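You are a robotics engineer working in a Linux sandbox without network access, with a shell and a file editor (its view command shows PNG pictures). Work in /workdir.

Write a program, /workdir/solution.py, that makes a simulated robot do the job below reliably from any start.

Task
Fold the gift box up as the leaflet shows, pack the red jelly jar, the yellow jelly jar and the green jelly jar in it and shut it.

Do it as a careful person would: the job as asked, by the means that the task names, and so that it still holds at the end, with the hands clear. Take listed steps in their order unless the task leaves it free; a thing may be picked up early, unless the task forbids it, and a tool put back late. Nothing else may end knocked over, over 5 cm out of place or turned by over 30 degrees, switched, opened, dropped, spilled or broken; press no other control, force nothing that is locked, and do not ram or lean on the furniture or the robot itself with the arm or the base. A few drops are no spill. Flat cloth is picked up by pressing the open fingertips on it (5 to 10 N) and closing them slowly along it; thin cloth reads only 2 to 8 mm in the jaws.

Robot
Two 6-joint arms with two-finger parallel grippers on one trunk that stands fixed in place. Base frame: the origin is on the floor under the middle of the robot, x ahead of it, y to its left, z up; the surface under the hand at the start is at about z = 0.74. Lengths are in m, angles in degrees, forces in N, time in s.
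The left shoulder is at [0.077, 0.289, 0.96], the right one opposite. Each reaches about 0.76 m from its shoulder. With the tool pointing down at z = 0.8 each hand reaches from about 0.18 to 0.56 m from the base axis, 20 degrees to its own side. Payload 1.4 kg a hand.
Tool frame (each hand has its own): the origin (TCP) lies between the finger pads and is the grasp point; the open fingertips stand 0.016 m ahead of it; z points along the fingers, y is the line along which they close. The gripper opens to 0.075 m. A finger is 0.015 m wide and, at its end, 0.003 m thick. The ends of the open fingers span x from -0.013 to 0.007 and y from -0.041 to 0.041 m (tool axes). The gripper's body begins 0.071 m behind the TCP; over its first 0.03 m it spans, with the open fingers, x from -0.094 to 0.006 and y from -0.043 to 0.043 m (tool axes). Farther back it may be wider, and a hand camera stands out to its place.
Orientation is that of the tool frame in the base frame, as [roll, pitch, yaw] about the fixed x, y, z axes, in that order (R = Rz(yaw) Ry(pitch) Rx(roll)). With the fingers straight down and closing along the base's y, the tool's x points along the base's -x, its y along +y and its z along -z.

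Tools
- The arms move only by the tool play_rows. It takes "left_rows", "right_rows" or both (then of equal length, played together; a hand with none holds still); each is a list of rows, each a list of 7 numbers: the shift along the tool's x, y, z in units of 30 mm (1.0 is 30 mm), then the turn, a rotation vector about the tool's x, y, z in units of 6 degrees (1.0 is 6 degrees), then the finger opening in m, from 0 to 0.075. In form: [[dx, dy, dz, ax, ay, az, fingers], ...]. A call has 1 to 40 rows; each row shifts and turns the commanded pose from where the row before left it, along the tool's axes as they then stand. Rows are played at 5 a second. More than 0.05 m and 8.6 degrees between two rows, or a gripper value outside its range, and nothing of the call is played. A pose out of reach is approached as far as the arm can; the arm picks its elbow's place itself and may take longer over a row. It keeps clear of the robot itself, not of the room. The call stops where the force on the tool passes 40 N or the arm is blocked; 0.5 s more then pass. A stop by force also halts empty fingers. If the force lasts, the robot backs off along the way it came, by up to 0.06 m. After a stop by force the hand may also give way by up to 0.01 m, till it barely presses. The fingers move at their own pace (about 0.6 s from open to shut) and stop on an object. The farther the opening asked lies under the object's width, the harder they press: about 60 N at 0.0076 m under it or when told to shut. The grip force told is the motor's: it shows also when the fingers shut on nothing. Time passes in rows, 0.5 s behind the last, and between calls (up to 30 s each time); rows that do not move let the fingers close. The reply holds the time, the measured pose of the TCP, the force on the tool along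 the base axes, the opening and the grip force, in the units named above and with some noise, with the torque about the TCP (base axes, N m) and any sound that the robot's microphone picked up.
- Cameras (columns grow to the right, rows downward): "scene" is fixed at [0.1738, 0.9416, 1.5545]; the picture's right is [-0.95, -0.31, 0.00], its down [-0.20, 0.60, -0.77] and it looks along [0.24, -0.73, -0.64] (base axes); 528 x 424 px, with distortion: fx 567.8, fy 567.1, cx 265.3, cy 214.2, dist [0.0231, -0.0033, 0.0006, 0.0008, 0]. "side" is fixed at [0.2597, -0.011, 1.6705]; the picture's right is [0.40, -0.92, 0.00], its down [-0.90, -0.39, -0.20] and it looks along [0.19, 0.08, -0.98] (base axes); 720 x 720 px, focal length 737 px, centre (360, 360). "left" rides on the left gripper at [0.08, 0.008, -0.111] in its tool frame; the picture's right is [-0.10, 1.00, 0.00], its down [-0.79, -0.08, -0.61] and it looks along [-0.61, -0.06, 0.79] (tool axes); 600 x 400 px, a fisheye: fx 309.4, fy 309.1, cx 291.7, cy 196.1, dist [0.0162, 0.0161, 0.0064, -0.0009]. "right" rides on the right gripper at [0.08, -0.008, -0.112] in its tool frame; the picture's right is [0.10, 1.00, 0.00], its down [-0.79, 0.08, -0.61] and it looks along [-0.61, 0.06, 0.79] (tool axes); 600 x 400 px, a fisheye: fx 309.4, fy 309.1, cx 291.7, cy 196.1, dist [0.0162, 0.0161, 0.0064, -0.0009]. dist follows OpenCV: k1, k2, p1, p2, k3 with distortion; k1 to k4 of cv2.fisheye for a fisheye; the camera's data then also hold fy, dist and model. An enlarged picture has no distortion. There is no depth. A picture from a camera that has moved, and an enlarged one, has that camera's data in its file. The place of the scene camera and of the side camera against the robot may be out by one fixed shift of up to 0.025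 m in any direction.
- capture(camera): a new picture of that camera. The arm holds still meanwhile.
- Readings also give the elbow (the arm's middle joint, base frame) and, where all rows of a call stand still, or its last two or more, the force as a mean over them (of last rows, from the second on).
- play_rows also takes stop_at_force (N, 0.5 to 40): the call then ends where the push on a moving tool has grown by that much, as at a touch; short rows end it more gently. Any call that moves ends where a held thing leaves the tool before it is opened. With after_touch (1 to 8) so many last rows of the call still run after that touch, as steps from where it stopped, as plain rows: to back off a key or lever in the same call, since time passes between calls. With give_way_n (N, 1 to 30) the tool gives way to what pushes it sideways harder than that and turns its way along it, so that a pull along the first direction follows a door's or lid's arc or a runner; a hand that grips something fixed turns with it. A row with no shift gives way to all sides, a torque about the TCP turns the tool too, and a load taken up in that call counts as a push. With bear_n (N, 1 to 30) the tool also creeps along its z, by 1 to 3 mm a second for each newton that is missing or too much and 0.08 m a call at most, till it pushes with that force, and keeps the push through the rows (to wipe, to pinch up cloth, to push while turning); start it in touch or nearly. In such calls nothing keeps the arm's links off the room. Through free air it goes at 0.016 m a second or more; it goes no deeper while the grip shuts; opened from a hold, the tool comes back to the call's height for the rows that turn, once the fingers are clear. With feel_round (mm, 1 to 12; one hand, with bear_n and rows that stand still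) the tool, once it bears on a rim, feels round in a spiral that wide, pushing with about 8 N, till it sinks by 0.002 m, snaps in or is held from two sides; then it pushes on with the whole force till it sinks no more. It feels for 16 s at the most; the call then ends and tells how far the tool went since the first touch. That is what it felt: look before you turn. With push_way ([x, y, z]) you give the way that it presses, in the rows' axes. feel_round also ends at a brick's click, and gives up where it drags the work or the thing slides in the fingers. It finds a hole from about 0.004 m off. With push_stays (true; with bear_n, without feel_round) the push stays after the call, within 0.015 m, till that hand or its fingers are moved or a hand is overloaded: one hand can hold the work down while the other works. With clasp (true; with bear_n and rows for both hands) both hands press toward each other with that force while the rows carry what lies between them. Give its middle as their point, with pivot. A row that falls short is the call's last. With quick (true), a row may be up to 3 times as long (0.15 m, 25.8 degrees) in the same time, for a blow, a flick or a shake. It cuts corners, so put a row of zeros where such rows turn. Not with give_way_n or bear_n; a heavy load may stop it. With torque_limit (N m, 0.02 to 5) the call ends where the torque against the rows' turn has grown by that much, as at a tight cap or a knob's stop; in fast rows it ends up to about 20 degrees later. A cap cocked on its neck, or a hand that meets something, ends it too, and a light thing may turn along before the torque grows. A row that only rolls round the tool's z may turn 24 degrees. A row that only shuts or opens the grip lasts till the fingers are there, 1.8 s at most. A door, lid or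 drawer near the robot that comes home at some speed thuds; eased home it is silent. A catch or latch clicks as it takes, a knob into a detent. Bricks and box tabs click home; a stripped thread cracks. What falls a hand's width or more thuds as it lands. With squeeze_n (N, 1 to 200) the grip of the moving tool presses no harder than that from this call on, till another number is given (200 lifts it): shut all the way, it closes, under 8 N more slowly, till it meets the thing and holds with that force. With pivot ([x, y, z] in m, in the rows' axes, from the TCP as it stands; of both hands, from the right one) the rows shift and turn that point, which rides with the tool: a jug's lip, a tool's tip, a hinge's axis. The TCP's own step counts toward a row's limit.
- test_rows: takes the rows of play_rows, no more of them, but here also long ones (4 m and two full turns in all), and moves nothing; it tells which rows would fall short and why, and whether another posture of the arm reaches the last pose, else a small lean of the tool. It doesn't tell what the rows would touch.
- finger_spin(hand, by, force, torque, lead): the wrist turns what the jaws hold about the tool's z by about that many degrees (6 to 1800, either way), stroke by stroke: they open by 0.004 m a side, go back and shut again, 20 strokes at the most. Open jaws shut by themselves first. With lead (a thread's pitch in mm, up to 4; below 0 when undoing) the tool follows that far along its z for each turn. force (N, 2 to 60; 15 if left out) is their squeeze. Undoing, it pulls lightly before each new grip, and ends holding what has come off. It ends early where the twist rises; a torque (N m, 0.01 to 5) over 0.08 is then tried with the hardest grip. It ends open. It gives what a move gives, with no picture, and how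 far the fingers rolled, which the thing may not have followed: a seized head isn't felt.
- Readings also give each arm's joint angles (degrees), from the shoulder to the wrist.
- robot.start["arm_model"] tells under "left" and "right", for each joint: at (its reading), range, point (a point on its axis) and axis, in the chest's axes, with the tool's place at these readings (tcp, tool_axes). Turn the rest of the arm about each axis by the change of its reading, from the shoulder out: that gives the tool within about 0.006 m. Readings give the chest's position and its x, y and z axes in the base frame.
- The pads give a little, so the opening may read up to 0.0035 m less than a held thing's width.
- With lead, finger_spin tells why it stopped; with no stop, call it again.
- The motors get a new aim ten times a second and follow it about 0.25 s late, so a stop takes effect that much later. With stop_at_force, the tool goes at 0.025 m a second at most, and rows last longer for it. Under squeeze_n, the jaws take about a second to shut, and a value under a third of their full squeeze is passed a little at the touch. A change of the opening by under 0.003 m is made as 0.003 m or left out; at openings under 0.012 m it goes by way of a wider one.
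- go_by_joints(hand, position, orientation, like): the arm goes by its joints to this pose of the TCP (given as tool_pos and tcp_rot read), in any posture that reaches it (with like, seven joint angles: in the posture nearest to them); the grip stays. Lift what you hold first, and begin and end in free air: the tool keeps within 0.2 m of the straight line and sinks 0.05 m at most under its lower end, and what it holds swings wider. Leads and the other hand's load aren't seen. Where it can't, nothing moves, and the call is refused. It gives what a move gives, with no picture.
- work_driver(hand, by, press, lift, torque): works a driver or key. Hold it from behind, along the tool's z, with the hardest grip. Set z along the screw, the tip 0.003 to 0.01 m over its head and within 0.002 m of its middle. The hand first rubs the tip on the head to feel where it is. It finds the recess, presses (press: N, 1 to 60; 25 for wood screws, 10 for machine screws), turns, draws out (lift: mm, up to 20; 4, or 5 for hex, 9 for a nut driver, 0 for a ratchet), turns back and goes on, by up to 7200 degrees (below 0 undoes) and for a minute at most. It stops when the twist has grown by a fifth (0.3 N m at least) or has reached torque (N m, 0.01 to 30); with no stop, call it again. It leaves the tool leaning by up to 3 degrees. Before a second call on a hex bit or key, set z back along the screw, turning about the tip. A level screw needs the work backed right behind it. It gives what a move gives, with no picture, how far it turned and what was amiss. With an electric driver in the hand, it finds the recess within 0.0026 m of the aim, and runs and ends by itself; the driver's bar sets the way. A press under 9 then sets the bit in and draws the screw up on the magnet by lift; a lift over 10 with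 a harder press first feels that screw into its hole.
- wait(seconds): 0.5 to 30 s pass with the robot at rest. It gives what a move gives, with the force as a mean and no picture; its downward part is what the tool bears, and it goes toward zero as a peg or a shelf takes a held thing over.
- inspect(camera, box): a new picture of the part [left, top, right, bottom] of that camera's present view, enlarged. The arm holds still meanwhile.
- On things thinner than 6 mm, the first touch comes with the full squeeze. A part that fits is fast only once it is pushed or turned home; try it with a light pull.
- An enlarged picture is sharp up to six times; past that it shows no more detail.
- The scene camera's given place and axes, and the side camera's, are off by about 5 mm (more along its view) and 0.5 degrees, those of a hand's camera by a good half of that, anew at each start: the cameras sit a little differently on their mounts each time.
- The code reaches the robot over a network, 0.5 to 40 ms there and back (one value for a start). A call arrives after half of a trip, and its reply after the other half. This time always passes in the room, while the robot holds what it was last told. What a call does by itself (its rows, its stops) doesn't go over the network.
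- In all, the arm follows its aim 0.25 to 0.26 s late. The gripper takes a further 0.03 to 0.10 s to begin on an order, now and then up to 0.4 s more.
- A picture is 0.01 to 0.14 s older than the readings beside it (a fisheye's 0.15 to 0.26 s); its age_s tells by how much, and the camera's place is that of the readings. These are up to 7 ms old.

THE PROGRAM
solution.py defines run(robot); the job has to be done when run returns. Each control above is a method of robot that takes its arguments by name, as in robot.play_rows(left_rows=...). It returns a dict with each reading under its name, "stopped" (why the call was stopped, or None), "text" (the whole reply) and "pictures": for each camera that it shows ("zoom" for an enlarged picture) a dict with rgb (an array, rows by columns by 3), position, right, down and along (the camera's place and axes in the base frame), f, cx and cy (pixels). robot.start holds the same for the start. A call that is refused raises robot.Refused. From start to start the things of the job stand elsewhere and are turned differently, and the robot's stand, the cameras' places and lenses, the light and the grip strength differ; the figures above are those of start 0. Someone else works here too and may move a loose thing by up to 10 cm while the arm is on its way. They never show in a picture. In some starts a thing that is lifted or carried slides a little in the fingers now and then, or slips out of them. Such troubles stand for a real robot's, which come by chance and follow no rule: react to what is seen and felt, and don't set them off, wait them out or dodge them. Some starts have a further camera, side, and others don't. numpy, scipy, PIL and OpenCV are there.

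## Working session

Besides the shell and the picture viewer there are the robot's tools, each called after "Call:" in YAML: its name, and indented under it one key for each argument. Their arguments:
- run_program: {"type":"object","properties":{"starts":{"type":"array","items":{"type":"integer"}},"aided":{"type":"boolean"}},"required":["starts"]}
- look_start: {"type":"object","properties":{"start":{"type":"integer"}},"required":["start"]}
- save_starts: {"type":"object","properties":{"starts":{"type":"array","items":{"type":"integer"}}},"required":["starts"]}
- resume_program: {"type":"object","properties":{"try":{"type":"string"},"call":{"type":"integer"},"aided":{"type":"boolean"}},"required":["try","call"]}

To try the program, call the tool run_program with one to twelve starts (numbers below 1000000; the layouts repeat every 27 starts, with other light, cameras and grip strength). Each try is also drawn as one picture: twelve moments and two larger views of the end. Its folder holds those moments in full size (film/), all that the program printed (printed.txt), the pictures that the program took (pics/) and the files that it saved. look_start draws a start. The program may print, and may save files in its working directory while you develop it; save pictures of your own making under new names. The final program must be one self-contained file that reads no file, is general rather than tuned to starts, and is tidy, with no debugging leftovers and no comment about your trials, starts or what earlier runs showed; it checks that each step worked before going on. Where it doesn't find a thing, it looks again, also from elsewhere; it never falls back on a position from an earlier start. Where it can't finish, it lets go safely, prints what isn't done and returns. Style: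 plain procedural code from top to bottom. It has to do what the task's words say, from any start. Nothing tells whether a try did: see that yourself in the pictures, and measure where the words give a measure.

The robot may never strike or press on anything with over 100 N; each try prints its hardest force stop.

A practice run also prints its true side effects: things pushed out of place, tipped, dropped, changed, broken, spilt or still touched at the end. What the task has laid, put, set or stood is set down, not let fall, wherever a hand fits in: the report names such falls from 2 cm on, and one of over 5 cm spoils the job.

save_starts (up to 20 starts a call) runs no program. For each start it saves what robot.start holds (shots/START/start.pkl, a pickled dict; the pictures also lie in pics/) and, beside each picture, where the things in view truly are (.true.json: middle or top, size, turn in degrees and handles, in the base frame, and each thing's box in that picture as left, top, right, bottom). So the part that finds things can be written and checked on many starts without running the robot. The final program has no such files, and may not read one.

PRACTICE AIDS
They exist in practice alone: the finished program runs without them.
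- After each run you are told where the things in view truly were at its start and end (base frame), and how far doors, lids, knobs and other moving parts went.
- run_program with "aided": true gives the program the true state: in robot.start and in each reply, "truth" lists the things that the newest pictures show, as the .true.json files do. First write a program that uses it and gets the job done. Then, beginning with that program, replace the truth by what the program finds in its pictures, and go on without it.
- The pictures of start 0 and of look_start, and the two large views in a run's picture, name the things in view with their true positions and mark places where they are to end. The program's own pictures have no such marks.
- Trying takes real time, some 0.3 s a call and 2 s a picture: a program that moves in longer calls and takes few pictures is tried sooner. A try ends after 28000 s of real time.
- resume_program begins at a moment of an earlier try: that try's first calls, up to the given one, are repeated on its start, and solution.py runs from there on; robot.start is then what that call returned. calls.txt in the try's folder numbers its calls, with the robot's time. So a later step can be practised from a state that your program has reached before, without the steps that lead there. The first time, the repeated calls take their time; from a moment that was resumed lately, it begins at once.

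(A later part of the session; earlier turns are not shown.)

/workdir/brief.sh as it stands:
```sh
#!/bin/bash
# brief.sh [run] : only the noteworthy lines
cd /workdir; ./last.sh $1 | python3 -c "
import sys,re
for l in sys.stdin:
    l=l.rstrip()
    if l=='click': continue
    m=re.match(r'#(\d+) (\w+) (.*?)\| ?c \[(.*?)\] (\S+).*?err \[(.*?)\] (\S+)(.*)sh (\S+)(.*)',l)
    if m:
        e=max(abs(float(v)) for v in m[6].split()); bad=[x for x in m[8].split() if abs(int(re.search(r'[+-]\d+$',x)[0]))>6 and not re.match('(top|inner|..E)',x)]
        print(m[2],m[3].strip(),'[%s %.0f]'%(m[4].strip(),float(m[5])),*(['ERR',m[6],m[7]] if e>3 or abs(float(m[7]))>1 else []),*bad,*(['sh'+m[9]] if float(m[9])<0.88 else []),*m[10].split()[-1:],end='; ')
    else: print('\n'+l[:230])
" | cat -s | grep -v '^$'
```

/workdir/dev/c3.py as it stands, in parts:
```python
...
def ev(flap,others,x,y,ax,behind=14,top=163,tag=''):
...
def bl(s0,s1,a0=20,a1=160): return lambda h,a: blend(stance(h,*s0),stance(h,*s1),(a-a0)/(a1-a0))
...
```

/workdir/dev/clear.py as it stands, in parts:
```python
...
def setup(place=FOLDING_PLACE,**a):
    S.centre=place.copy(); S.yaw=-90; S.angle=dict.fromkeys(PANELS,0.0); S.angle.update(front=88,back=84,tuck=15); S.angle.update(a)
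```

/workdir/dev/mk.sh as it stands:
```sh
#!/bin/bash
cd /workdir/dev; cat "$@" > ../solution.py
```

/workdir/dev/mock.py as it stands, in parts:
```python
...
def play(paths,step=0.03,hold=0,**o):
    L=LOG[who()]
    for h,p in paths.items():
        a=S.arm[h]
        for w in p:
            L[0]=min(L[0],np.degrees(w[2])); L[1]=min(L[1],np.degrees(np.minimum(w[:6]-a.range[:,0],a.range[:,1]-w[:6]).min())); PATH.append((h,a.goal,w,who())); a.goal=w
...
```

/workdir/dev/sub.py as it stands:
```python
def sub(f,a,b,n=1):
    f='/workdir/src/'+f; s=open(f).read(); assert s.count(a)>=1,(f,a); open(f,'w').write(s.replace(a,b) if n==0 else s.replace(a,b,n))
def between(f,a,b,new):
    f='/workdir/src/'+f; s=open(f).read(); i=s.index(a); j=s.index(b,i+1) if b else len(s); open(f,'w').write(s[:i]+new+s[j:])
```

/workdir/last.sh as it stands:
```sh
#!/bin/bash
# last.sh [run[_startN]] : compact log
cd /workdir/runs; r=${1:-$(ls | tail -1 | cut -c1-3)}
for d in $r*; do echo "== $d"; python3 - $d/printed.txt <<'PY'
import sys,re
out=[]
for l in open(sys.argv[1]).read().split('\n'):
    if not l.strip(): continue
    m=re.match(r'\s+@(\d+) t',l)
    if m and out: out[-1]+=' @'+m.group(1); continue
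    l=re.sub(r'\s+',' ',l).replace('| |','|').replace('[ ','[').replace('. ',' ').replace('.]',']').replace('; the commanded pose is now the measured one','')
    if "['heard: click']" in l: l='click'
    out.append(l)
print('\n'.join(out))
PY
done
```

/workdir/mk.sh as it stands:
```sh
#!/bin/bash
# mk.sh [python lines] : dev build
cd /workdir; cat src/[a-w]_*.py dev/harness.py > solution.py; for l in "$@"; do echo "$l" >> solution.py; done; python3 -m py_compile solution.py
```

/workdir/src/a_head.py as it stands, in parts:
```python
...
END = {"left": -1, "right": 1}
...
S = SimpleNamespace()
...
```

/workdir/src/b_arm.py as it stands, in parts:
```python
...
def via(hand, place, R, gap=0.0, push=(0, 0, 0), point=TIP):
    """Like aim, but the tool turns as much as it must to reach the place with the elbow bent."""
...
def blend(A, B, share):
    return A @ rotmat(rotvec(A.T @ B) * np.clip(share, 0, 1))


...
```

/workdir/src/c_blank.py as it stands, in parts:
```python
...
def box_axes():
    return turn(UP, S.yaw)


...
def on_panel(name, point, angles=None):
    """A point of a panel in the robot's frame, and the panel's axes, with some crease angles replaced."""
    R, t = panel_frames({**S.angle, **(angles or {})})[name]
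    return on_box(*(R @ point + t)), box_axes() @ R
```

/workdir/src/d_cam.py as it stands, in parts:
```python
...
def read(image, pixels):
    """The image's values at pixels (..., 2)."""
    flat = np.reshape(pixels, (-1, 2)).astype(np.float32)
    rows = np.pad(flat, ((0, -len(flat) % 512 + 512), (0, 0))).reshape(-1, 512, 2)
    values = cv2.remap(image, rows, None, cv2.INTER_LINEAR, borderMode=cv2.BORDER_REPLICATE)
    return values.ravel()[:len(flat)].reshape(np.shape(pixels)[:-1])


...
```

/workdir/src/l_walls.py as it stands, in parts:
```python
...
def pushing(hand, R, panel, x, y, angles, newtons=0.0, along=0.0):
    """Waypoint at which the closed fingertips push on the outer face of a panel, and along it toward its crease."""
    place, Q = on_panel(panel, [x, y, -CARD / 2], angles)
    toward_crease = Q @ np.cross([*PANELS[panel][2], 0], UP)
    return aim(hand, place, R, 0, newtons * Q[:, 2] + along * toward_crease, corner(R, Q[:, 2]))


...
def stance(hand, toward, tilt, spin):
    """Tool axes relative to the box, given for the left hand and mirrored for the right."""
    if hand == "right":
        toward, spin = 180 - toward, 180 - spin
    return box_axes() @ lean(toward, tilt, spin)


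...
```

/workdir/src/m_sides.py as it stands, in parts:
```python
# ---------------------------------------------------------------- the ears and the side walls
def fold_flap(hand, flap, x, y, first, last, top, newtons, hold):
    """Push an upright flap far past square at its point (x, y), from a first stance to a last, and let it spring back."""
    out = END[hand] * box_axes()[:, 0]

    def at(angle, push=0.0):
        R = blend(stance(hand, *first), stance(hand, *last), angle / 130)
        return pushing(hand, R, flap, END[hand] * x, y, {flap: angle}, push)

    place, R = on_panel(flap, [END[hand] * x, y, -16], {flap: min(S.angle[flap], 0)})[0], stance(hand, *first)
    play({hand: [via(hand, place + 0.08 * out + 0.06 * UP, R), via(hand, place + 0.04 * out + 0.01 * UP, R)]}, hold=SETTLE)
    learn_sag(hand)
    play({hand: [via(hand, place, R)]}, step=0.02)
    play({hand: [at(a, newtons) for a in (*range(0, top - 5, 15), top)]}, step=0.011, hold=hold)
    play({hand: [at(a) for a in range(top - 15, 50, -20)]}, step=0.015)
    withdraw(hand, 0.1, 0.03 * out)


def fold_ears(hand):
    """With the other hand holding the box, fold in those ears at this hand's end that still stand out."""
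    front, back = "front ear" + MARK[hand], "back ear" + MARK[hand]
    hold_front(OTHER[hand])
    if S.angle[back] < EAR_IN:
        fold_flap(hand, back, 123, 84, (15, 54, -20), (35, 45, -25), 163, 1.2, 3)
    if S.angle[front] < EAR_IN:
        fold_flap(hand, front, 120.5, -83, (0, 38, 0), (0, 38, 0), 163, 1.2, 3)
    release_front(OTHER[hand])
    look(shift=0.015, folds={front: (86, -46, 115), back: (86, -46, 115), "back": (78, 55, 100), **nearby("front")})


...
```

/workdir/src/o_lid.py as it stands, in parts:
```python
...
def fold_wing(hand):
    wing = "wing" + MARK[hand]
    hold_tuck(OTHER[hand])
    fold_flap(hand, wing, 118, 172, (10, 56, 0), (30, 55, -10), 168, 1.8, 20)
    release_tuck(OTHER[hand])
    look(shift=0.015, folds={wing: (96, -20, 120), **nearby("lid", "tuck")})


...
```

```bash
cd /workdir && python3 - <<'EOF'
exec(open('/workdir/dev/sub.py').read())
between('m_sides.py','def fold_flap(','    play({hand: [via(hand, place + 0.08','''def fold_flap(hand, flap, x, ys, stances, top, newtons, hold):
    """Push an upright flap far past square and let it spring back; the point (x, y) and the stance change on the way."""
    out, x = END[hand] * box_axes()[:, 0], END[hand] * x

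    def at(angle, push=0.0):
        R = blend(*(stance(hand, *s) for s in stances), angle / 130)
        return pushing(hand, R, flap, x, np.interp(angle, [45, 105], ys), {flap: angle}, push)

    place, R = on_panel(flap, [x, ys[0], -16], {flap: min(S.angle[flap], 0)})[0], stance(hand, *stances[0])
''')
sub('m_sides.py','123, 84, (15, 54, -20), (35, 45, -25), 163','123, (84, 66), [(15, 54, -20), (30, 42, -30)], 163')
sub('m_sides.py','120.5, -83, (0, 38, 0), (0, 38, 0), 163','120.5, (-83, -83), [(0, 38, 0)] * 2, 163')
sub('o_lid.py','118, 172, (10, 56, 0), (30, 55, -10), 168','118, (172, 162), [(10, 56, 0), (30, 55, -10)], 168')
EOF
./mk.sh; python3 - <<'EOF'
__name__='x'
exec(open('/workdir/dev/c3.py').read())
setup(back=80)
ev('back ear+',('wing+','lid','back','front','front ear+'),123,66,bl((15,54,-20),(30,42,-30),0,130))
EOF
```

```text
 123 66 | self 26,6,-7,-10,-6,-3,4,7,8 wing+ 40,27,13,21,30,32,32,30,20 back 70,50,31,33,31,31,29,23,11 front 86,67,50,48,40,34,25,14,8 front ear+ 79,67,55,52,41,30,18,7,9 camjar 23 room 13
```

Call:
run_program:
  starts: [3,17,20,8,15,14]
  aided: true

```text
start 3: the program ran to its end; ended at 1026 s after 535 calls; force stops 0; side effects: none; picture: runs/093_start3/film.png
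truly, at the start (base frame, m): gift box middle [0.362, 0.104, 0.741], turned -14.0 degrees; red jelly jar middle [0.741, -0.065, 0.761], turned 86.0 degrees; gift box inside top [0.363, 0.108, 0.742], turned -14.0 degrees; yellow jelly jar middle [0.594, 0.031, 0.761], turned 106.0 degrees; green jelly jar middle [0.42, -0.099, 0.761], turned -164.0 degrees; gift box front wall middle [0.342, 0.027, 0.741], turned to -0.0 degrees (shut 90.0, open 0.0); gift box right front ear middle [0.449, 0.001, 0.741], turned to -0.0 degrees (shut 90.0, open 0.0); gift box left front ear middle [0.235, 0.056, 0.741], turned to -0.0 degrees (shut 90.0, open 0.0); gift box left outer wall middle [0.245, 0.134, 0.741], turned to 0.0 degrees (shut 90.0, open 0.0); gift box left back ear middle [0.274, 0.208, 0.741], turned to -0.0 degrees (shut 90.0, open 0.0); gift box left wall top middle [0.215, 0.142, 0.741], turned to -0.0 degrees (shut 90.0, open 0.0); gift box back wall middle [0.381, 0.182, 0.741], turned to 0.0 degrees (shut 90.0, open 0.0); gift box left inner wall middle [0.185, 0.149, 0.741], turned to -0.0 degrees (shut 90.0, open 0.0); gift box left lid wing middle [0.3, 0.285, 0.741], turned to -0.0 degrees (shut 90.0, open 0.0); gift box lid middle [0.401, 0.258, 0.741], turned to -0.0 degrees (shut 90.0, open 0.0); gift box right outer wall middle [0.478, 0.075, 0.741], turned to 0.0 degrees (shut 90.0, open 0.0)
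truly, at the end (base frame, m): gift box middle [0.421, 0.047, 0.741], turned -87.0 degrees; red jelly jar middle [0.419, 0.095, 0.763], turned 144.0 degrees; yellow jelly jar middle [0.422, 0.046, 0.763], turned 167.0 degrees; green jelly jar middle [0.422, 0.001, 0.763], turned -99.0 degrees; gift box left wall top middle [0.416, 0.135, 0.799], turned to 88.5 degrees (shut 90.0, open 0.0); gift box left front ear middle [0.387, 0.134, 0.769], turned to 89.4 degrees (shut 90.0, open 0.0); gift box left outer wall middle [0.416, 0.137, 0.77], turned to 89.5 degrees (shut 90.0, open 0.0); gift box left inner wall middle [0.416, 0.132, 0.771], turned to 90.8 degrees (shut 90.0, open 0.0); gift box left lid wing middle [0.416, 0.126, 0.776], turned to 99.0 degrees (shut 90.0, open 0.0); gift box left back ear middle [0.444, 0.136, 0.768], turned to 89.5 degrees (shut 90.0, open 0.0); gift box right wall top middle [0.425, -0.042, 0.799], turned to 94.3 degrees (shut 90.0, open 0.0); gift box lid middle [0.42, 0.046, 0.797], turned to 91.1 degrees (shut 90.0, open 0.0); gift box right outer wall middle [0.425, -0.044, 0.77], turned to 89.6 degrees (shut 90.0, open 0.0); gift box front wall middle [0.369, 0.044, 0.77], turned to 89.1 degrees (shut 90.0, open 0.0); gift box tuck flap middle [0.371, 0.044, 0.769], turned to 88.5 degrees (shut 90.0, open 0.0); gift box right inner wall middle [0.425, -0.039, 0.77], turned to 85.0 degrees (shut 90.0, open 0.0)
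truly, parts that move: gift box front wall turns from 90 (shut) to 0 (open) degrees: -0 at the start, -0 to 146.1 on the way, 89.1 at the end; gift box right front ear turns from 90 (shut) to 0 (open) degrees: -0 at the start, -19 to 167 on the way, 89.4 at the end; gift box left front ear turns from 90 (shut) to 0 (open) degrees: -0 at the start, -19 to 167.3 on the way, 89.4 at the end; gift box left outer wall turns from 90 (shut) to 0 (open) degrees: 0 at the start, 0 to 89.7 on the way, 89.5 at the end; gift box left back ear turns from 90 (shut) to 0 (open) degrees: -0 at the start, -9.9 to 167.1 on the way, 89.5 at the end; gift box left wall top turns from 90 (shut) to 0 (open) degrees: -0 at the start, -0 to 94.2 on the way, 88.5 at the end; gift box back wall turns from 90 (shut) to 0 (open) degrees: 0 at the start, -0.2 to 145.5 on the way, 91.3 at the end; gift box left inner wall turns from 90 (shut) to 0 (open) degrees: -0 at the start, -0 to 104.4 on the way, 90.8 at the end
ght hand): the held thing left the tool; the commanded pose is now the measured one']
#38 shut_lid bk=93 lid=89 | c [414.  38.] -87.3 | tuck=87 | err [-0.6  1.4] -0.1 bk-6 lid+9 top+-7 inner++5 wing-+3 sh 0.98 
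      @533 t1024
      @534 t1026
DONE
fr=90 bk=93 lid=89 tuck=46 frE+=89 bkE+=89 wing+=99 outer+=90 top+=94 inner+=85 frE-=89 bkE-=90 wing-=99 outer-=90 top-=88 inner-=91
cpu 40 real 733

start 17: the program ran to its end; ended at 1098 s after 576 calls; force stops 0; side effects: none; picture: runs/093_start17/film.png
truly, at the start (base frame, m): gift box middle [0.32, 0.116, 0.741], turned -20.0 degrees; red jelly jar middle [0.433, -0.132, 0.761], turned -116.0 degrees; gift box inside top [0.322, 0.12, 0.742], turned -20.0 degrees; yellow jelly jar middle [0.653, -0.187, 0.761], turned 47.0 degrees; green jelly jar middle [0.645, 0.108, 0.761], turned -11.0 degrees; gift box back wall middle [0.347, 0.192, 0.741], turned to 0.0 degrees (shut 90.0, open 0.0); gift box front wall middle [0.294, 0.041, 0.741], turned to -0.0 degrees (shut 90.0, open 0.0); gift box left outer wall middle [0.207, 0.157, 0.741], turned to 0.0 degrees (shut 90.0, open 0.0); gift box left back ear middle [0.242, 0.227, 0.741], turned to -0.0 degrees (shut 90.0, open 0.0); gift box left front ear middle [0.19, 0.08, 0.741], turned to -0.0 degrees (shut 90.0, open 0.0); gift box left wall top middle [0.178, 0.167, 0.741], turned to -0.0 degrees (shut 90.0, open 0.0); gift box right outer wall middle [0.433, 0.076, 0.741], turned to 0.0 degrees (shut 90.0, open 0.0); gift box lid middle [0.374, 0.266, 0.741], turned to -0.0 degrees (shut 90.0, open 0.0); gift box right back ear middle [0.451, 0.153, 0.741], turned to -0.0 degrees (shut 90.0, open 0.0); gift box right front ear middle [0.398, 0.005, 0.741], turned to -0.0 degrees (shut 90.0, open 0.0); gift box left inner wall middle [0.149, 0.177, 0.741], turned to -0.0 degrees (shut 90.0, open 0.0)
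truly, at the end (base frame, m): gift box middle [0.409, 0.039, 0.741], turned -87.0 degrees; red jelly jar middle [0.407, 0.086, 0.763], turned -47.0 degrees; gift box inside top [0.413, 0.039, 0.742], turned -87.0 degrees; yellow jelly jar middle [0.408, 0.039, 0.763], turned 129.0 degrees; green jelly jar middle [0.411, -0.007, 0.763], turned 35.0 degrees; gift box left wall top middle [0.405, 0.128, 0.799], turned to 89.2 degrees (shut 90.0, open 0.0); gift box left front ear middle [0.376, 0.126, 0.769], turned to 89.4 degrees (shut 90.0, open 0.0); gift box left outer wall middle [0.405, 0.13, 0.77], turned to 89.5 degrees (shut 90.0, open 0.0); gift box left inner wall middle [0.405, 0.125, 0.771], turned to 90.0 degrees (shut 90.0, open 0.0); gift box left lid wing middle [0.405, 0.118, 0.776], turned to 99.2 degrees (shut 90.0, open 0.0); gift box left back ear middle [0.433, 0.129, 0.768], turned to 89.5 degrees (shut 90.0, open 0.0); gift box right wall top middle [0.413, -0.05, 0.799], turned to 90.6 degrees (shut 90.0, open 0.0); cross bar middle [-0.057, 0.493, 0.748], turned 45.0 degrees; gift box right front ear middle [0.384, -0.051, 0.769], turned to 89.4 degrees (shut 90.0, open 0.0); gift box right outer wall middle [0.413, -0.052, 0.77], turned to 89.5 degrees (shut 90.0, open 0.0); gift box lid middle [0.409, 0.039, 0.797], turned to 91.1 degrees (shut 90.0, open 0.0)
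truly, parts that move: gift box back wall turns from 90 (shut) to 0 (open) degrees: 0 at the start, -0.2 to 144.4 on the way, 91.3 at the end; gift box front wall turns from 90 (shut) to 0 (open) degrees: -0 at the start, -0 to 146.7 on the way, 89.1 at the end; gift box left outer wall turns from 90 (shut) to 0 (open) degrees: 0 at the start, 0 to 89.8 on the way, 89.5 at the end; gift box left back ear turns from 90 (shut) to 0 (open) degrees: -0 at the start, -7.9 to 170.6 on the way, 89.5 at the end; gift box left front ear turns from 90 (shut) to 0 (open) degrees: -0 at the start, -20.6 to 168.2 on the way, 89.4 at the end; gift box left wall top turns from 90 (shut) to 0 (open) degrees: -0 at the start, -0 to 90.6 on the way, 89.2 at the end; gift box right outer wall turns from 90 (shut) to 0 (open) degrees: 0 at the start, -0.1 to 89.8 on the way, 89.5 at the end; gift box lid turns from 90 (shut) to 0 (open) degrees: -0 at the start, -46.5 to 91.1 on the way, 91.1 at the end
eld thing left the tool; the commanded pose is now the measured one']
#41 shut_lid bk=92 lid=90 | c [408.  40.] -87.3 | tuck=89 | err [ 0.1 -3. ] -0.1 bk-5 lid+14 frE+-6 frE-+15 bkE-+4 wing-+5 outer-+7 sh 0.99 
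      @574 t1096
      @575 t1097
DONE
fr=90 bk=92 lid=90 tuck=48 frE+=89 bkE+=89 wing+=99 outer+=90 top+=91 inner+=89 frE-=89 bkE-=90 wing-=99 outer-=90 top-=89 inner-=90
cpu 48 real 799

start 20: the program ran to its end; ended at 1249 s after 666 calls; force stops 0; side effects: none; picture: runs/093_start20/film.png
truly, at the start (base frame, m): gift box middle [0.42, 0.295, 0.741], turned -139.0 degrees; red jelly jar middle [0.553, -0.087, 0.761], turned 157.0 degrees; gift box inside top [0.422, 0.292, 0.742], turned -139.0 degrees; yellow jelly jar middle [0.472, -0.104, 0.761], turned 60.0 degrees; green jelly jar middle [0.385, -0.138, 0.761], turned -92.0 degrees; gift box right outer wall middle [0.33, 0.216, 0.741], turned to -0.0 degrees (shut 90.0, open 0.0); gift box right wall top middle [0.306, 0.195, 0.741], turned to -0.0 degrees (shut 90.0, open 0.0); gift box right front ear middle [0.285, 0.281, 0.741], turned to -0.0 degrees (shut 90.0, open 0.0); gift box right inner wall middle [0.283, 0.175, 0.741], turned to -0.0 degrees (shut 90.0, open 0.0); gift box right back ear middle [0.389, 0.163, 0.741], turned to -0.0 degrees (shut 90.0, open 0.0); gift box front wall middle [0.367, 0.355, 0.741], turned to -0.0 degrees (shut 90.0, open 0.0); gift box back wall middle [0.473, 0.235, 0.741], turned to -0.0 degrees (shut 90.0, open 0.0); gift box right lid wing middle [0.448, 0.106, 0.741], turned to -0.0 degrees (shut 90.0, open 0.0); gift box lid middle [0.525, 0.176, 0.741], turned to 0.0 degrees (shut 90.0, open 0.0); gift box left front ear middle [0.451, 0.427, 0.741], turned to -0.0 degrees (shut 90.0, open 0.0); gift box left outer wall middle [0.51, 0.374, 0.741], turned to -0.0 degrees (shut 90.0, open 0.0)
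truly, at the end (base frame, m): gift box middle [0.407, 0.04, 0.741], turned -88.0 degrees; red jelly jar middle [0.406, 0.09, 0.763], turned -165.0 degrees; gift box inside top [0.411, 0.04, 0.742], turned -88.0 degrees; yellow jelly jar middle [0.407, 0.04, 0.763], turned 126.0 degrees; green jelly jar middle [0.408, -0.006, 0.763], turned -27.0 degrees; gift box left wall top middle [0.404, 0.129, 0.799], turned to 91.1 degrees (shut 90.0, open 0.0); gift box left front ear middle [0.375, 0.128, 0.769], turned to 89.4 degrees (shut 90.0, open 0.0); gift box left outer wall middle [0.404, 0.131, 0.77], turned to 89.5 degrees (shut 90.0, open 0.0); gift box left inner wall middle [0.405, 0.126, 0.771], turned to 88.2 degrees (shut 90.0, open 0.0); gift box left lid wing middle [0.404, 0.119, 0.776], turned to 99.1 degrees (shut 90.0, open 0.0); gift box left back ear middle [0.433, 0.13, 0.768], turned to 89.5 degrees (shut 90.0, open 0.0); gift box right wall top middle [0.41, -0.048, 0.799], turned to 88.0 degrees (shut 90.0, open 0.0); gift box right front ear middle [0.381, -0.049, 0.769], turned to 89.4 degrees (shut 90.0, open 0.0); gift box right outer wall middle [0.41, -0.051, 0.77], turned to 89.5 degrees (shut 90.0, open 0.0); gift box right inner wall middle [0.41, -0.045, 0.771], turned to 91.3 degrees (shut 90.0, open 0.0); gift box lid middle [0.407, 0.04, 0.797], turned to 91.1 degrees (shut 90.0, open 0.0)
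truly, parts that move: gift box right outer wall turns from 90 (shut) to 0 (open) degrees: -0 at the start, -4.4 to 89.8 on the way, 89.5 at the end; gift box right wall top turns from 90 (shut) to 0 (open) degrees: -0 at the start, -0 to 100.6 on the way, 88 at the end; gift box right front ear turns from 90 (shut) to 0 (open) degrees: -0 at the start, -21.5 to 165.1 on the way, 89.4 at the end; gift box right inner wall turns from 90 (shut) to 0 (open) degrees: -0 at the start, -0 to 109.1 on the way, 91.3 at the end; gift box right back ear turns from 90 (shut) to 0 (open) degrees: -0 at the start, -13.3 to 163.6 on the way, 89.5 at the end; gift box front wall turns from 90 (shut) to 0 (open) degrees: -0 at the start, -0 to 147 on the way, 89.1 at the end; gift box back wall turns from 90 (shut) to 0 (open) degrees: -0 at the start, -0.2 to 147.1 on the way, 91.3 at the end; gift box right lid wing turns from 90 (shut) to 0 (open) degrees: -0 at the start, -0.1 to 172 on the way, 99.2 at the end
 hand): the held thing left the tool; the commanded pose is now the measured one']
#46 shut_lid bk=92 lid=90 | c [407.  36.] -88.6 | tuck=90 | err [-2.3 -0.9] -0.5 lid+4 frE+-10 bkE+-4 wing-+4 outer-+3 sh 0.99 
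      @664 t1247
      @665 t1248
DONE
fr=90 bk=92 lid=90 tuck=44 frE+=89 bkE+=90 wing+=99 outer+=90 top+=88 inner+=91 frE-=89 bkE-=89 wing-=99 outer-=90 top-=91 inner-=88
cpu 46 real 912

start 8: the program ran to its end; ended at 1178 s after 627 calls; force stops 0; side effects: none; picture: runs/093_start8/film.png
truly, at the start (base frame, m): gift box middle [0.453, 0.211, 0.741], turned -128.0 degrees; red jelly jar middle [0.635, -0.211, 0.761], turned 118.0 degrees; gift box inside top [0.456, 0.208, 0.742], turned -128.0 degrees; yellow jelly jar middle [0.415, -0.117, 0.761], turned -56.0 degrees; green jelly jar middle [0.49, -0.012, 0.761], turned 32.0 degrees; gift box right front ear middle [0.323, 0.171, 0.741], turned to -0.0 degrees (shut 90.0, open 0.0); gift box right outer wall middle [0.38, 0.116, 0.741], turned to 0.0 degrees (shut 90.0, open 0.0); gift box right wall top middle [0.361, 0.091, 0.741], turned to 0.0 degrees (shut 90.0, open 0.0); gift box front wall middle [0.39, 0.259, 0.741], turned to -0.0 degrees (shut 90.0, open 0.0); gift box right inner wall middle [0.342, 0.066, 0.741], turned to 0.0 degrees (shut 90.0, open 0.0); gift box right back ear middle [0.448, 0.075, 0.741], turned to 0.0 degrees (shut 90.0, open 0.0); gift box back wall middle [0.516, 0.162, 0.741], turned to 0.0 degrees (shut 90.0, open 0.0); gift box left front ear middle [0.458, 0.346, 0.741], turned to -0.0 degrees (shut 90.0, open 0.0); gift box left outer wall middle [0.526, 0.306, 0.741], turned to 0.0 degrees (shut 90.0, open 0.0); gift box right lid wing middle [0.516, 0.031, 0.741], turned to 0.8 degrees (shut 90.0, open 0.0); gift box lid middle [0.579, 0.114, 0.741], turned to 0.0 degrees (shut 90.0, open 0.0)
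truly, at the end (base frame, m): gift box middle [0.427, 0.044, 0.741], turned -89.0 degrees; red jelly jar middle [0.425, 0.088, 0.763], turned -145.0 degrees; yellow jelly jar middle [0.425, 0.046, 0.763], turned 8.0 degrees; green jelly jar middle [0.426, 0.0, 0.763], turned 73.0 degrees; gift box left wall top middle [0.425, 0.133, 0.799], turned to 81.0 degrees (shut 90.0, open 0.0); gift box left front ear middle [0.396, 0.132, 0.769], turned to 89.4 degrees (shut 90.0, open 0.0); gift box left outer wall middle [0.425, 0.135, 0.77], turned to 89.6 degrees (shut 90.0, open 0.0); gift box left inner wall middle [0.425, 0.13, 0.771], turned to 98.2 degrees (shut 90.0, open 0.0); gift box left lid wing middle [0.425, 0.123, 0.776], turned to 99.1 degrees (shut 90.0, open 0.0); gift box left back ear middle [0.453, 0.133, 0.768], turned to 89.5 degrees (shut 90.0, open 0.0); gift box right wall top middle [0.429, -0.044, 0.799], turned to 91.6 degrees (shut 90.0, open 0.0); gift box right front ear middle [0.399, -0.045, 0.769], turned to 89.4 degrees (shut 90.0, open 0.0); gift box front wall middle [0.375, 0.043, 0.77], turned to 88.0 degrees (shut 90.0, open 0.0); gift box lid middle [0.427, 0.044, 0.797], turned to 91.0 degrees (shut 90.0, open 0.0); gift box tuck flap middle [0.378, 0.043, 0.769], turned to 88.5 degrees (shut 90.0, open 0.0); gift box right outer wall middle [0.429, -0.047, 0.77], turned to 89.5 degrees (shut 90.0, open 0.0)
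truly, parts that move: gift box right front ear turns from 90 (shut) to 0 (open) degrees: -0 at the start, -17.2 to 164.4 on the way, 89.4 at the end; gift box right outer wall turns from 90 (shut) to 0 (open) degrees: 0 at the start, -4.2 to 90 on the way, 89.5 at the end; gift box right wall top turns from 90 (shut) to 0 (open) degrees: 0 at the start, 0 to 98.9 on the way, 91.6 at the end; gift box front wall turns from 90 (shut) to 0 (open) degrees: -0 at the start, -0 to 145.6 on the way, 88 at the end; gift box right inner wall turns from 90 (shut) to 0 (open) degrees: 0 at the start, 0 to 104.4 on the way, 87.7 at the end; gift box right back ear turns from 90 (shut) to 0 (open) degrees: 0 at the start, -12.5 to 166.2 on the way, 89.5 at the end; gift box back wall turns from 90 (shut) to 0 (open) degrees: 0 at the start, -0.1 to 146.7 on the way, 91.3 at the end; gift box left front ear turns from 90 (shut) to 0 (open) degrees: -0 at the start, -17.2 to 167.2 on the way, 89.4 at the end
 6 (right hand): the held thing left the tool; the commanded pose is now the measured one']
#42 shut_lid fr=88 bk=91 lid=92 | c [418.  41.] -89.5 | tuck=90 | err [-1.7 -1. ] -0.3 frE+-5 top+-5 inner--8 sh 0.99 
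      @625 t1177
      @626 t1178
DONE
fr=88 bk=91 lid=92 tuck=45 frE+=89 bkE+=89 wing+=99 outer+=90 top+=92 inner+=88 frE-=89 bkE-=90 wing-=99 outer-=90 top-=81 inner-=98
cpu 45 real 870

start 15: the program ran to its end; ended at 1143 s after 614 calls; force stops 0; side effects: none; picture: runs/093_start15/film.png
truly, at the start (base frame, m): gift box middle [0.368, 0.071, 0.741], turned -94.0 degrees; red jelly jar middle [0.465, -0.199, 0.761], turned 69.0 degrees; gift box inside top [0.372, 0.071, 0.742], turned -94.0 degrees; yellow jelly jar middle [0.559, -0.166, 0.761], turned 72.0 degrees; green jelly jar middle [0.439, -0.121, 0.761], turned -39.0 degrees; gift box front wall middle [0.288, 0.076, 0.741], turned to -0.0 degrees (shut 90.0, open 0.0); gift box left front ear middle [0.296, 0.187, 0.741], turned to -0.0 degrees (shut 90.0, open 0.0); gift box left outer wall middle [0.375, 0.191, 0.741], turned to 0.0 degrees (shut 90.0, open 0.0); gift box back wall middle [0.447, 0.066, 0.741], turned to 0.0 degrees (shut 90.0, open 0.0); gift box right front ear middle [0.282, -0.034, 0.741], turned to -0.0 degrees (shut 90.0, open 0.0); gift box left wall top middle [0.377, 0.222, 0.741], turned to -0.0 degrees (shut 90.0, open 0.0); gift box right outer wall middle [0.36, -0.049, 0.741], turned to 0.0 degrees (shut 90.0, open 0.0); gift box left back ear middle [0.453, 0.177, 0.741], turned to -0.0 degrees (shut 90.0, open 0.0); gift box left inner wall middle [0.379, 0.253, 0.741], turned to -0.0 degrees (shut 90.0, open 0.0); gift box right wall top middle [0.358, -0.08, 0.741], turned to -0.0 degrees (shut 90.0, open 0.0); gift box right back ear middle [0.439, -0.044, 0.741], turned to -0.0 degrees (shut 90.0, open 0.0)
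truly, at the end (base frame, m): gift box middle [0.409, 0.044, 0.741], turned -88.0 degrees; red jelly jar middle [0.409, 0.09, 0.763], turned -171.0 degrees; gift box inside top [0.413, 0.044, 0.742], turned -88.0 degrees; yellow jelly jar middle [0.409, 0.042, 0.763], turned 104.0 degrees; green jelly jar middle [0.411, -0.006, 0.763], turned 8.0 degrees; gift box left wall top middle [0.407, 0.132, 0.799], turned to 89.2 degrees (shut 90.0, open 0.0); gift box left front ear middle [0.378, 0.131, 0.769], turned to 89.4 degrees (shut 90.0, open 0.0); gift box left outer wall middle [0.407, 0.135, 0.77], turned to 89.5 degrees (shut 90.0, open 0.0); gift box left inner wall middle [0.407, 0.13, 0.771], turned to 90.1 degrees (shut 90.0, open 0.0); gift box left lid wing middle [0.407, 0.123, 0.776], turned to 99.1 degrees (shut 90.0, open 0.0); gift box left back ear middle [0.435, 0.133, 0.768], turned to 89.5 degrees (shut 90.0, open 0.0); cross bar middle [0.408, 0.689, 0.748], turned 0.0 degrees; gift box right wall top middle [0.412, -0.045, 0.799], turned to 92.3 degrees (shut 90.0, open 0.0); gift box lid middle [0.409, 0.044, 0.797], turned to 91.1 degrees (shut 90.0, open 0.0); gift box front wall middle [0.358, 0.042, 0.77], turned to 89.1 degrees (shut 90.0, open 0.0); gift box tuck flap middle [0.36, 0.042, 0.769], turned to 88.5 degrees (shut 90.0, open 0.0)
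truly, parts that move: gift box front wall turns from 90 (shut) to 0 (open) degrees: -0 at the start, -0 to 146 on the way, 89.1 at the end; gift box left front ear turns from 90 (shut) to 0 (open) degrees: -0 at the start, -18.7 to 166.4 on the way, 89.4 at the end; gift box left outer wall turns from 90 (shut) to 0 (open) degrees: 0 at the start, 0 to 90.2 on the way, 89.5 at the end; gift box back wall turns from 90 (shut) to 0 (open) degrees: 0 at the start, -0.2 to 145.8 on the way, 91.3 at the end; gift box right front ear turns from 90 (shut) to 0 (open) degrees: -0 at the start, -18.7 to 152.9 on the way, 89.4 at the end; gift box left wall top turns from 90 (shut) to 0 (open) degrees: -0 at the start, -0 to 93.9 on the way, 89.2 at the end; gift box right outer wall turns from 90 (shut) to 0 (open) degrees: 0 at the start, -1.6 to 89.8 on the way, 89.5 at the end; gift box left back ear turns from 90 (shut) to 0 (open) degrees: -0 at the start, -10.7 to 170.1 on the way, 89.5 at the end
633 ['stopped in row 5 (right hand): the held thing left the tool; the commanded pose is now the measured one']
#45 shut_lid lid=92 | c [411.  43.] -87.8 | tuck=90 | err [ 0.3 -0.2] -0.4 frE+-11 top+-5 sh 0.99 
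      @612 t1142
      @613 t1142
DONE
fr=90 bk=89 lid=92 tuck=47 frE+=89 bkE+=89 wing+=99 outer+=90 top+=92 inner+=87 frE-=89 bkE-=90 wing-=99 outer-=90 top-=89 inner-=90
cpu 42 real 823

start 14: the program ran to its end; ended at 1207 s after 643 calls; force stops 0; side effects: none; picture: runs/093_start14/film.png
truly, at the start (base frame, m): gift box middle [0.329, 0.138, 0.741], turned -169.0 degrees; red jelly jar middle [0.571, -0.176, 0.761], turned 64.0 degrees; gift box inside top [0.33, 0.134, 0.742], turned -169.0 degrees; yellow jelly jar middle [0.625, -0.112, 0.761], turned -84.0 degrees; green jelly jar middle [0.436, -0.138, 0.761], turned -17.0 degrees; gift box back wall middle [0.345, 0.059, 0.741], turned to -0.0 degrees (shut 90.0, open 0.0); gift box tuck flap middle [0.375, -0.092, 0.741], turned to 0.0 degrees (shut 90.0, open 0.0); gift box right outer wall middle [0.211, 0.115, 0.741], turned to 0.0 degrees (shut 90.0, open 0.0); gift box right back ear middle [0.236, 0.04, 0.741], turned to -0.0 degrees (shut 90.0, open 0.0); gift box front wall middle [0.313, 0.216, 0.741], turned to -0.0 degrees (shut 90.0, open 0.0); gift box right lid wing middle [0.258, -0.039, 0.741], turned to -0.0 degrees (shut 90.0, open 0.0); gift box right wall top middle [0.181, 0.108, 0.741], turned to -0.0 degrees (shut 90.0, open 0.0); gift box lid middle [0.36, -0.018, 0.741], turned to -0.0 degrees (shut 90.0, open 0.0); gift box right front ear middle [0.205, 0.193, 0.741], turned to -0.0 degrees (shut 90.0, open 0.0); gift box left back ear middle [0.453, 0.083, 0.741], turned to -0.0 degrees (shut 90.0, open 0.0); gift box left outer wall middle [0.447, 0.162, 0.741], turned to -0.0 degrees (shut 90.0, open 0.0)
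truly, at the end (base frame, m): gift box middle [0.41, 0.048, 0.741], turned -86.0 degrees; red jelly jar middle [0.407, 0.092, 0.763], turned 174.0 degrees; gift box inside top [0.414, 0.048, 0.742], turned -86.0 degrees; yellow jelly jar middle [0.411, 0.049, 0.763], turned -8.0 degrees; gift box left wall top middle [0.404, 0.136, 0.799], turned to 90.8 degrees (shut 90.0, open 0.0); gift box left front ear middle [0.375, 0.134, 0.769], turned to 89.4 degrees (shut 90.0, open 0.0); gift box left outer wall middle [0.404, 0.138, 0.77], turned to 89.5 degrees (shut 90.0, open 0.0); gift box left inner wall middle [0.404, 0.133, 0.771], turned to 88.5 degrees (shut 90.0, open 0.0); gift box left lid wing middle [0.405, 0.126, 0.776], turned to 99.1 degrees (shut 90.0, open 0.0); gift box left back ear middle [0.432, 0.138, 0.768], turned to 89.5 degrees (shut 90.0, open 0.0); gift box right wall top middle [0.416, -0.041, 0.799], turned to 89.2 degrees (shut 90.0, open 0.0); gift box right front ear middle [0.387, -0.043, 0.769], turned to 89.4 degrees (shut 90.0, open 0.0); gift box lid middle [0.41, 0.048, 0.797], turned to 91.1 degrees (shut 90.0, open 0.0); gift box right outer wall middle [0.417, -0.043, 0.77], turned to 89.5 degrees (shut 90.0, open 0.0); gift box front wall middle [0.359, 0.044, 0.77], turned to 89.2 degrees (shut 90.0, open 0.0); gift box tuck flap middle [0.361, 0.044, 0.769], turned to 88.5 degrees (shut 90.0, open 0.0)
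truly, parts that move: gift box back wall turns from 90 (shut) to 0 (open) degrees: -0 at the start, -0.2 to 144.4 on the way, 91.3 at the end; gift box tuck flap turns from 90 (shut) to 0 (open) degrees: 0 at the start, 0 to 114.1 on the way, 88.5 at the end; gift box right outer wall turns from 90 (shut) to 0 (open) degrees: 0 at the start, -2 to 90.3 on the way, 89.5 at the end; gift box right back ear turns from 90 (shut) to 0 (open) degrees: -0 at the start, -7.9 to 148.9 on the way, 89.5 at the end; gift box front wall turns from 90 (shut) to 0 (open) degrees: -0 at the start, -0 to 146.1 on the way, 89.2 at the end; gift box right lid wing turns from 90 (shut) to 0 (open) degrees: -0 at the start, -0.3 to 172 on the way, 99.1 at the end; gift box right wall top turns from 90 (shut) to 0 (open) degrees: -0 at the start, -0 to 100.6 on the way, 89.2 at the end; gift box lid turns from 90 (shut) to 0 (open) degrees: -0 at the start, -41.8 to 91.1 on the way, 91.1 at the end
t_lid:1634 ['stopped in row 7 (right hand): the held thing left the tool; the commanded pose is now the measured one']
#43 shut_lid lid=92 | c [409.  43.] -86.5 | tuck=83 | err [ 1.  -0.1] -0.2 bkE+-13 sh 1.00 
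      @641 t1206
      @642 t1206
DONE
fr=90 bk=89 lid=92 tuck=46 frE+=89 bkE+=90 wing+=99 outer+=90 top+=89 inner+=90 frE-=89 bkE-=89 wing-=99 outer-=90 top-=91 inner-=88
cpu 45 real 909
```

```bash
cd /workdir && ./brief.sh 093 | grep -v -E "jar (red|green|yellow) 0.03 seen \[|^(left|right) True|^#1 cal|^cpu|^fr=.*inner-|held thing" | cut -c1-1300
```

```text
== 093_start14
gauge [-0.6 -4.1] -0.45 @66
touch [-1.2 -0.7] -> [-0.3 0.1] 1.25
touch [-5.4 -5.1] -> [-0.6 0.1] 0.94
#8 jar yellow 0.04 seen [0.629 -0.123 0.759] true [0.622 -0.118 0.761] err [6.5 -5 ] 0
lay_out  [340 137 -169] @138; shift_blank  [408 132 -172] @152; turn_blank  [371 117 -131] @168; turn_blank  [344 85 -89] @184; shift_blank  [371 88 -89] @198; turn_blank  [398 59 -40] @214; turn_blank  [425 49 -0] @231; crimp tuck=13 [425 51 -1] @246; crimp fr=14 [427 60 -1] @260; shift_blank  [419 41 -2] @274; raise_back bk=85 [420 31 -2] @300; raise_front fr=87 frE-=-7 [419 32 -2] @324; place_box bk=81 frE+=-7 [424 44 -90] @338; fold_ears bk=85 frE+=86 bkE+=9 wing+=3 [424 48 -89] @361; fold_ears bk=73 frE+=68 bkE+=77 [428 54 -88] @379; fold_ears frE+=91 [429 54 -88] @397; place_box  [420 39 -90] @411; fold_ears bk=69 frE-=88 bkE-=87 [421 39 -89] @434; straighten_back bk=85 [421 39 -89] @450; roll_side fr=90 bk=88 bkE-=89 outer-=90 top-=91 inner-=88 [423 39 -88] @477; roll_side frE+=89 outer+=90 top+=89 inner+=90 [428 39 -88] @505; lean_lid_back lid=-20 tuck=10 [433 39 -88] @521; place_box  [396 38 -90] @535; 
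#33 jar red 0.04 seen [0.57 -0.188 0.761] true [0.568 -0.182 0.761] err [2 -5.9] 0
#35 jar yellow 0.04 seen [0.588 -0.118 0.762] true [0.586 -0.114 0.761] err [1.5 -4.1] 0
#37 jar green 0.04 seen [0.515 -0.187 0.761] true [0.513 -0.182 0.761] err [1.8 -5.7] 0
pack bkE+=89 [396 38 -90] @583; fold_wing wing+=99 [396 37 -90] @598; fold_wing wing-=99 [395 37 -90] @613; bend_tuck lid=-17 tuck=46 [401 41 -89] @625; 
shut_lid lid=92 [409 43 -86] @642; 
DONE
== 093_start15
gauge [2 -1.2] 0.30 @66
touch [-1.1 -0.5] -> [-0.4 0.2] 0.86
touch [-5.3 -4.9] -> [-0.7 -0 ] 1.04
#8 jar yellow 0.04 seen [0.563 -0.171 0.759] true [0.562 -0.166 0.761] err [0.4 -4.8] 0
Trying again, as the right hand missed the red jar.
take_stock  [381 72 -94] @138; 
#11 jar red 0.04 seen None true [0.534 -0.146 0.761] err None 0
lay_out  [381 72 -94] @169; turn_blank  [397 43 -50] @186; turn_blank  [432 29 -7] @203; turn_blank  [434 28 0] @220; shift_blank  [422 38 -0] @234; crimp tuck=11 [421 34 -0] @249; crimp fr=5 [422 33 -1] @263; crimp fr=14 [424 38 -1] @277; raise_back bk=86 tuck=13 [424 23 -3] @303; raise_front fr=87 frE+=-7 frE-=-7 [423 23 -3] @327; place_box bk=83 [423 37 -90] @341; fold_ears bk=86 frE+=79 bkE+=13 [418 44 -90] @364; fold_ears bk=72 bkE+=87 [417 44 -89] @382; fold_ears frE-=88 bkE-=89 [418 43 -89] @405; straighten_back bk=87 [420 44 -89] @421; roll_side fr=90 outer-=90 top-=90 inner-=90 [424 42 -89] @448; roll_side bk=89 frE+=89 outer+=90 top+=92 [431 44 -88] @476; lean_lid_back lid=-21 tuck=11 inner+=87 [436 44 -88] @492; place_box  [397 39 -89] @506; 
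#35 jar red 0.04 seen [0.512 -0.189 0.76 ] true [0.513 -0.184 0.761] err [-0.9 -4.2] 0
pack bkE+=89 [397 39 -89] @554; fold_wing wing+=99 [398 38 -90] @569; fold_wing wing-=99 [399 38 -90] @584; bend_tuck lid=-18 tuck=47 [405 41 -89] @596; 
shut_lid lid=92 [411 43 -88] @613; 
DONE
== 093_start17
gauge [-1.3 0.6] -0.03 @66
#6 jar green 0.25 seen None true [0.644 0.108 0.761] err None 0
#7 jar green 0.25 seen None true [0.644 0.108 0.761] err None 0
#8 jar green 0.25 seen [0.641 0.099 0.756] true [0.644 0.108 0.761] err [-2.9 -9.4] 0
touch [-2.6 -1.6] -> [-0.6 0.2] 0.85
touch [-5.3 -4.1] -> [-1 0.2] 1.16
#10 jar red 0.04 seen [0.431 -0.137 0.76 ] true [0.432 -0.131 0.761] err [-0.2 -5.2] 0
lay_out  [329 114 -19] @154; shift_blank  [394 54 -17] @168; turn_blank  [406 53 -2] @185; shift_blank  [421 41 -2] @200; crimp tuck=7 [423 40 -2] @215; crimp tuck=17 [422 39 -2] @230; crimp fr=6 [424 42 -2] @244; crimp fr=17 [426 48 -2] sh0.86 @258; 
land right -3.1
raise_back bk=85 [425 36 -2] @284; raise_front fr=87 frE-=-8 [425 36 -2] @308; place_box bk=82 frE+=-8 [420 38 -90] @322; fold_ears bk=69 frE+=86 bkE+=75 [419 43 -90] @345; fold_ears frE-=88 bkE-=89 [421 42 -90] @368; straighten_back bk=86 [421 43 -90] @384; roll_side fr=90 bk=88 outer-=90 top-=90 inner-=90 [422 44 -89] outer-+7 @411; roll_side frE+=89 outer+=90 top+=91 [424 45 -89] outer-+7 @439; lean_lid_back lid=-24 tuck=14 inner+=88 [427 44 -89] outer-+7 @455; place_box  [397 39 -89] outer-+7 @469; 
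#31 jar red 0.04 seen [0.515 -0.19 0.76 ] true [0.517 -0.184 0.761] err [-1.4 -6.6] 0
#33 jar yellow 0.04 seen [0.652 -0.193 0.758] true [0.652 -0.187 0.761] err [0.9 -6.5] 0
#35 jar green 0.04 seen [0.591 -0.121 0.758] true [0.593 -0.118 0.761] err [-1.8 -3.7] 0
pack bkE+=89 [397 39 -89] outer-+7 @517; fold_wing wing+=99 [398 39 -90] outer-+7 @532; fold_wing tuck=16 wing-=99 [399 38 -90] outer-+7 @547; bend_tuck lid=-20 tuck=48 [404 39 -89] outer-+7 @559; 
shut_lid bk=92 lid=90 [408 40 -87] lid+14 outer-+7 @575; 
DONE
== 093_start20
gauge [2.4 -4.1] -0.45 @66
#7 jar green 0.25 seen [0.378 -0.147 0.761] true [0.384 -0.142 0.761] err [-6.3 -5.1] 0
touch [-2.3 -2.1] -> [-0.4 0 ] 0.82
touch [-0.7 -0.9] -> [-0.1 -0.1] 0.84
#10 jar green 0.04 seen [0.38 -0.142 0.759] true [0.384 -0.142 0.761] err [-4.4 -0.5] 0
lay_out  [422 291 -139] @146; shift_blank  [393 152 -136] @161; shift_blank  [393 121 -135] @176; turn_blank  [376 89 -85] @193; turn_blank  [404 60 -35] @209; turn_blank  [429 55 -3] @225; shift_blank  [421 42 -4] @237; crimp tuck=10 [421 42 -4] @252; crimp tuck=20 [422 41 -4] @267; crimp fr=6 [424 48 -4] @281; crimp fr=17 [426 52 -4] @295; raise_back bk=87 [426 39 -5] @321; raise_front fr=87 frE+=-9 frE-=-9 [426 40 -5] @346; place_box  [425 38 -90] @360; fold_ears tuck=18 frE+=86 bkE+=3 wing+=3 [424 43 -89] @383; fold_ears bkE+=14 [419 49 -88] @401; fold_ears bk=74 frE+=81 bkE+=85 wing+=6 [419 51 -87] @419; place_box  [424 38 -90] @433; fold_ears bk=70 frE-=88 bkE-=88 [426 38 -89] ERR -1.3 3.1 -0.0 @456; straighten_back bk=88 [427 38 -89] @472; roll_side outer-=90 top-=91 inner-=88 [432 36 -89] ERR -2.2 3.3 -0.1 @499; roll_side fr=90 frE+=89 outer+=90 top+=88 inner+=91 [435 37 -89] @527; lean_lid_back lid=-20 [439 37 -89] @543; place_box bk=90 [401 37 -89] @557; 
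#35 jar red 0.04 seen [0.59 -0.121 0.76 ] true [0.594 -0.119 0.761] err [-4.5 -1.2] 0
#40 jar green 0.03 seen None true [0.403 -0.009 0.763] err None 0
pack bkE+=89 [401 37 -89] @607; fold_wing tuck=16 wing+=99 [402 36 -89] @622; fold_wing wing-=99 [402 36 -89] @637; bend_tuck lid=-15 tuck=44 [406 37 -89] @649; 
shut_lid bk=92 lid=90 [407 36 -89] @665; 
DONE
== 093_start3
gauge [-6.8 -8 ] -0.13 @66
#2 jar red 0.25 seen [0.723 -0.081 0.76 ] true [0.734 -0.074 0.761] err [-11.1 -7.1] 0
#4 jar yellow 0.25 seen None true [0.587 0.023 0.761] err None 0
#5 jar yellow 0.25 seen [0.578 0.016 0.764] true [0.587 0.023 0.761] err [-9.2 -6.3] 0
touch [0.8 1.2] -> [-0.1 0.2] 0.75
touch [-8.3 -8.1] -> [-0.9 -0.1] 1.09
#9 jar red 0.04 seen [0.732 -0.079 0.759] true [0.734 -0.074 0.761] err [-1.8 -4.8] 0
lay_out  [365 97 -14] @152; shift_blank  [404 46 -12] @166; turn_blank  [409 44 -2] @184; crimp tuck=13 [409 42 -2] @199; crimp fr=12 [411 50 -2] @213; raise_back bk=86 tuck=17 [411 37 -2] @239; raise_front fr=87 frE-=-7 [411 38 -3] ERR 1.9 3.1 0.1 @263; place_box bk=82 frE+=-7 [420 39 -90] @277; fold_ears bk=70 frE+=87 bkE+=87 [420 40 -90] @300; fold_ears frE-=88 bkE-=87 [424 41 -90] @323; straighten_back bk=87 [426 41 -89] @339; roll_side fr=90 bkE-=89 outer-=90 top-=89 inner-=90 [427 40 -89] @366; roll_side bk=89 frE+=90 outer+=90 top+=95 [429 41 -88] @394; lean_lid_back lid=-20 tuck=12 inner+=85 [433 41 -88] @410; place_box  [397 35 -89] @424; pack bkE+=89 [397 35 -89] @475; fold_wing wing+=99 [400 35 -89] @490; fold_wing wing-=99 [402 35 -89] @505; bend_tuck lid=-17 tuck=46 [408 37 -89] @517; 
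shut_lid bk=93 lid=89 [414 38 -87] lid+9 @534; 
DONE
== 093_start8
gauge [-7.3 -3.9] -0.71 @66
touch [-1.9 0.1] -> [-1.1 0.7] 1.03
touch [-2 -1.6] -> [-0.3 0 ] 0.77
lay_out  [457 207 -129] @147; shift_blank  [400 130 -126] @162; shift_blank  [392 112 -124] @177; turn_blank  [383 80 -82] @194; turn_blank  [389 51 -43] @211; turn_blank  [421 41 -3] @229; crimp tuck=11 [422 36 -3] @243; crimp fr=14 [423 40 -4] @257; 
land right -3.0
raise_back bk=87 tuck=15 [424 34 -3] @283; raise_front fr=86 frE+=-5 frE-=-5 [423 35 -4] @308; place_box  [423 37 -90] @322; fold_ears tuck=12 frE+=86 bkE+=4 [422 43 -89] @345; fold_ears bkE+=18 [417 51 -88] @363; fold_ears bk=73 bkE+=87 wing+=4 [416 52 -88] @381; place_box  [425 37 -90] @395; fold_ears bk=70 frE-=88 bkE-=86 [426 38 -90] @418; straighten_back bk=87 [426 38 -90] @434; roll_side fr=90 bkE-=89 outer-=90 top-=80 inner-=99 [425 35 -90] @462; roll_side frE+=89 outer+=90 top+=92 inner+=88 [428 38 -90] @490; lean_lid_back lid=-19 tuck=10 [429 37 -90] @506; place_box  [402 37 -89] @520; 
#34 jar yellow 0.04 seen [0.512 -0.186 0.762] true [0.516 -0.183 0.761] err [-3.7 -3.7] 0
pack bkE+=89 [402 37 -89] @568; fold_wing lid=-16 wing+=99 [405 36 -90] @583; fold_wing wing-=99 [408 37 -90] @598; bend_tuck lid=-14 tuck=45 [411 38 -90] @610; 
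shut_lid fr=88 bk=91 lid=92 [418 41 -90] @626; 
DONE
```

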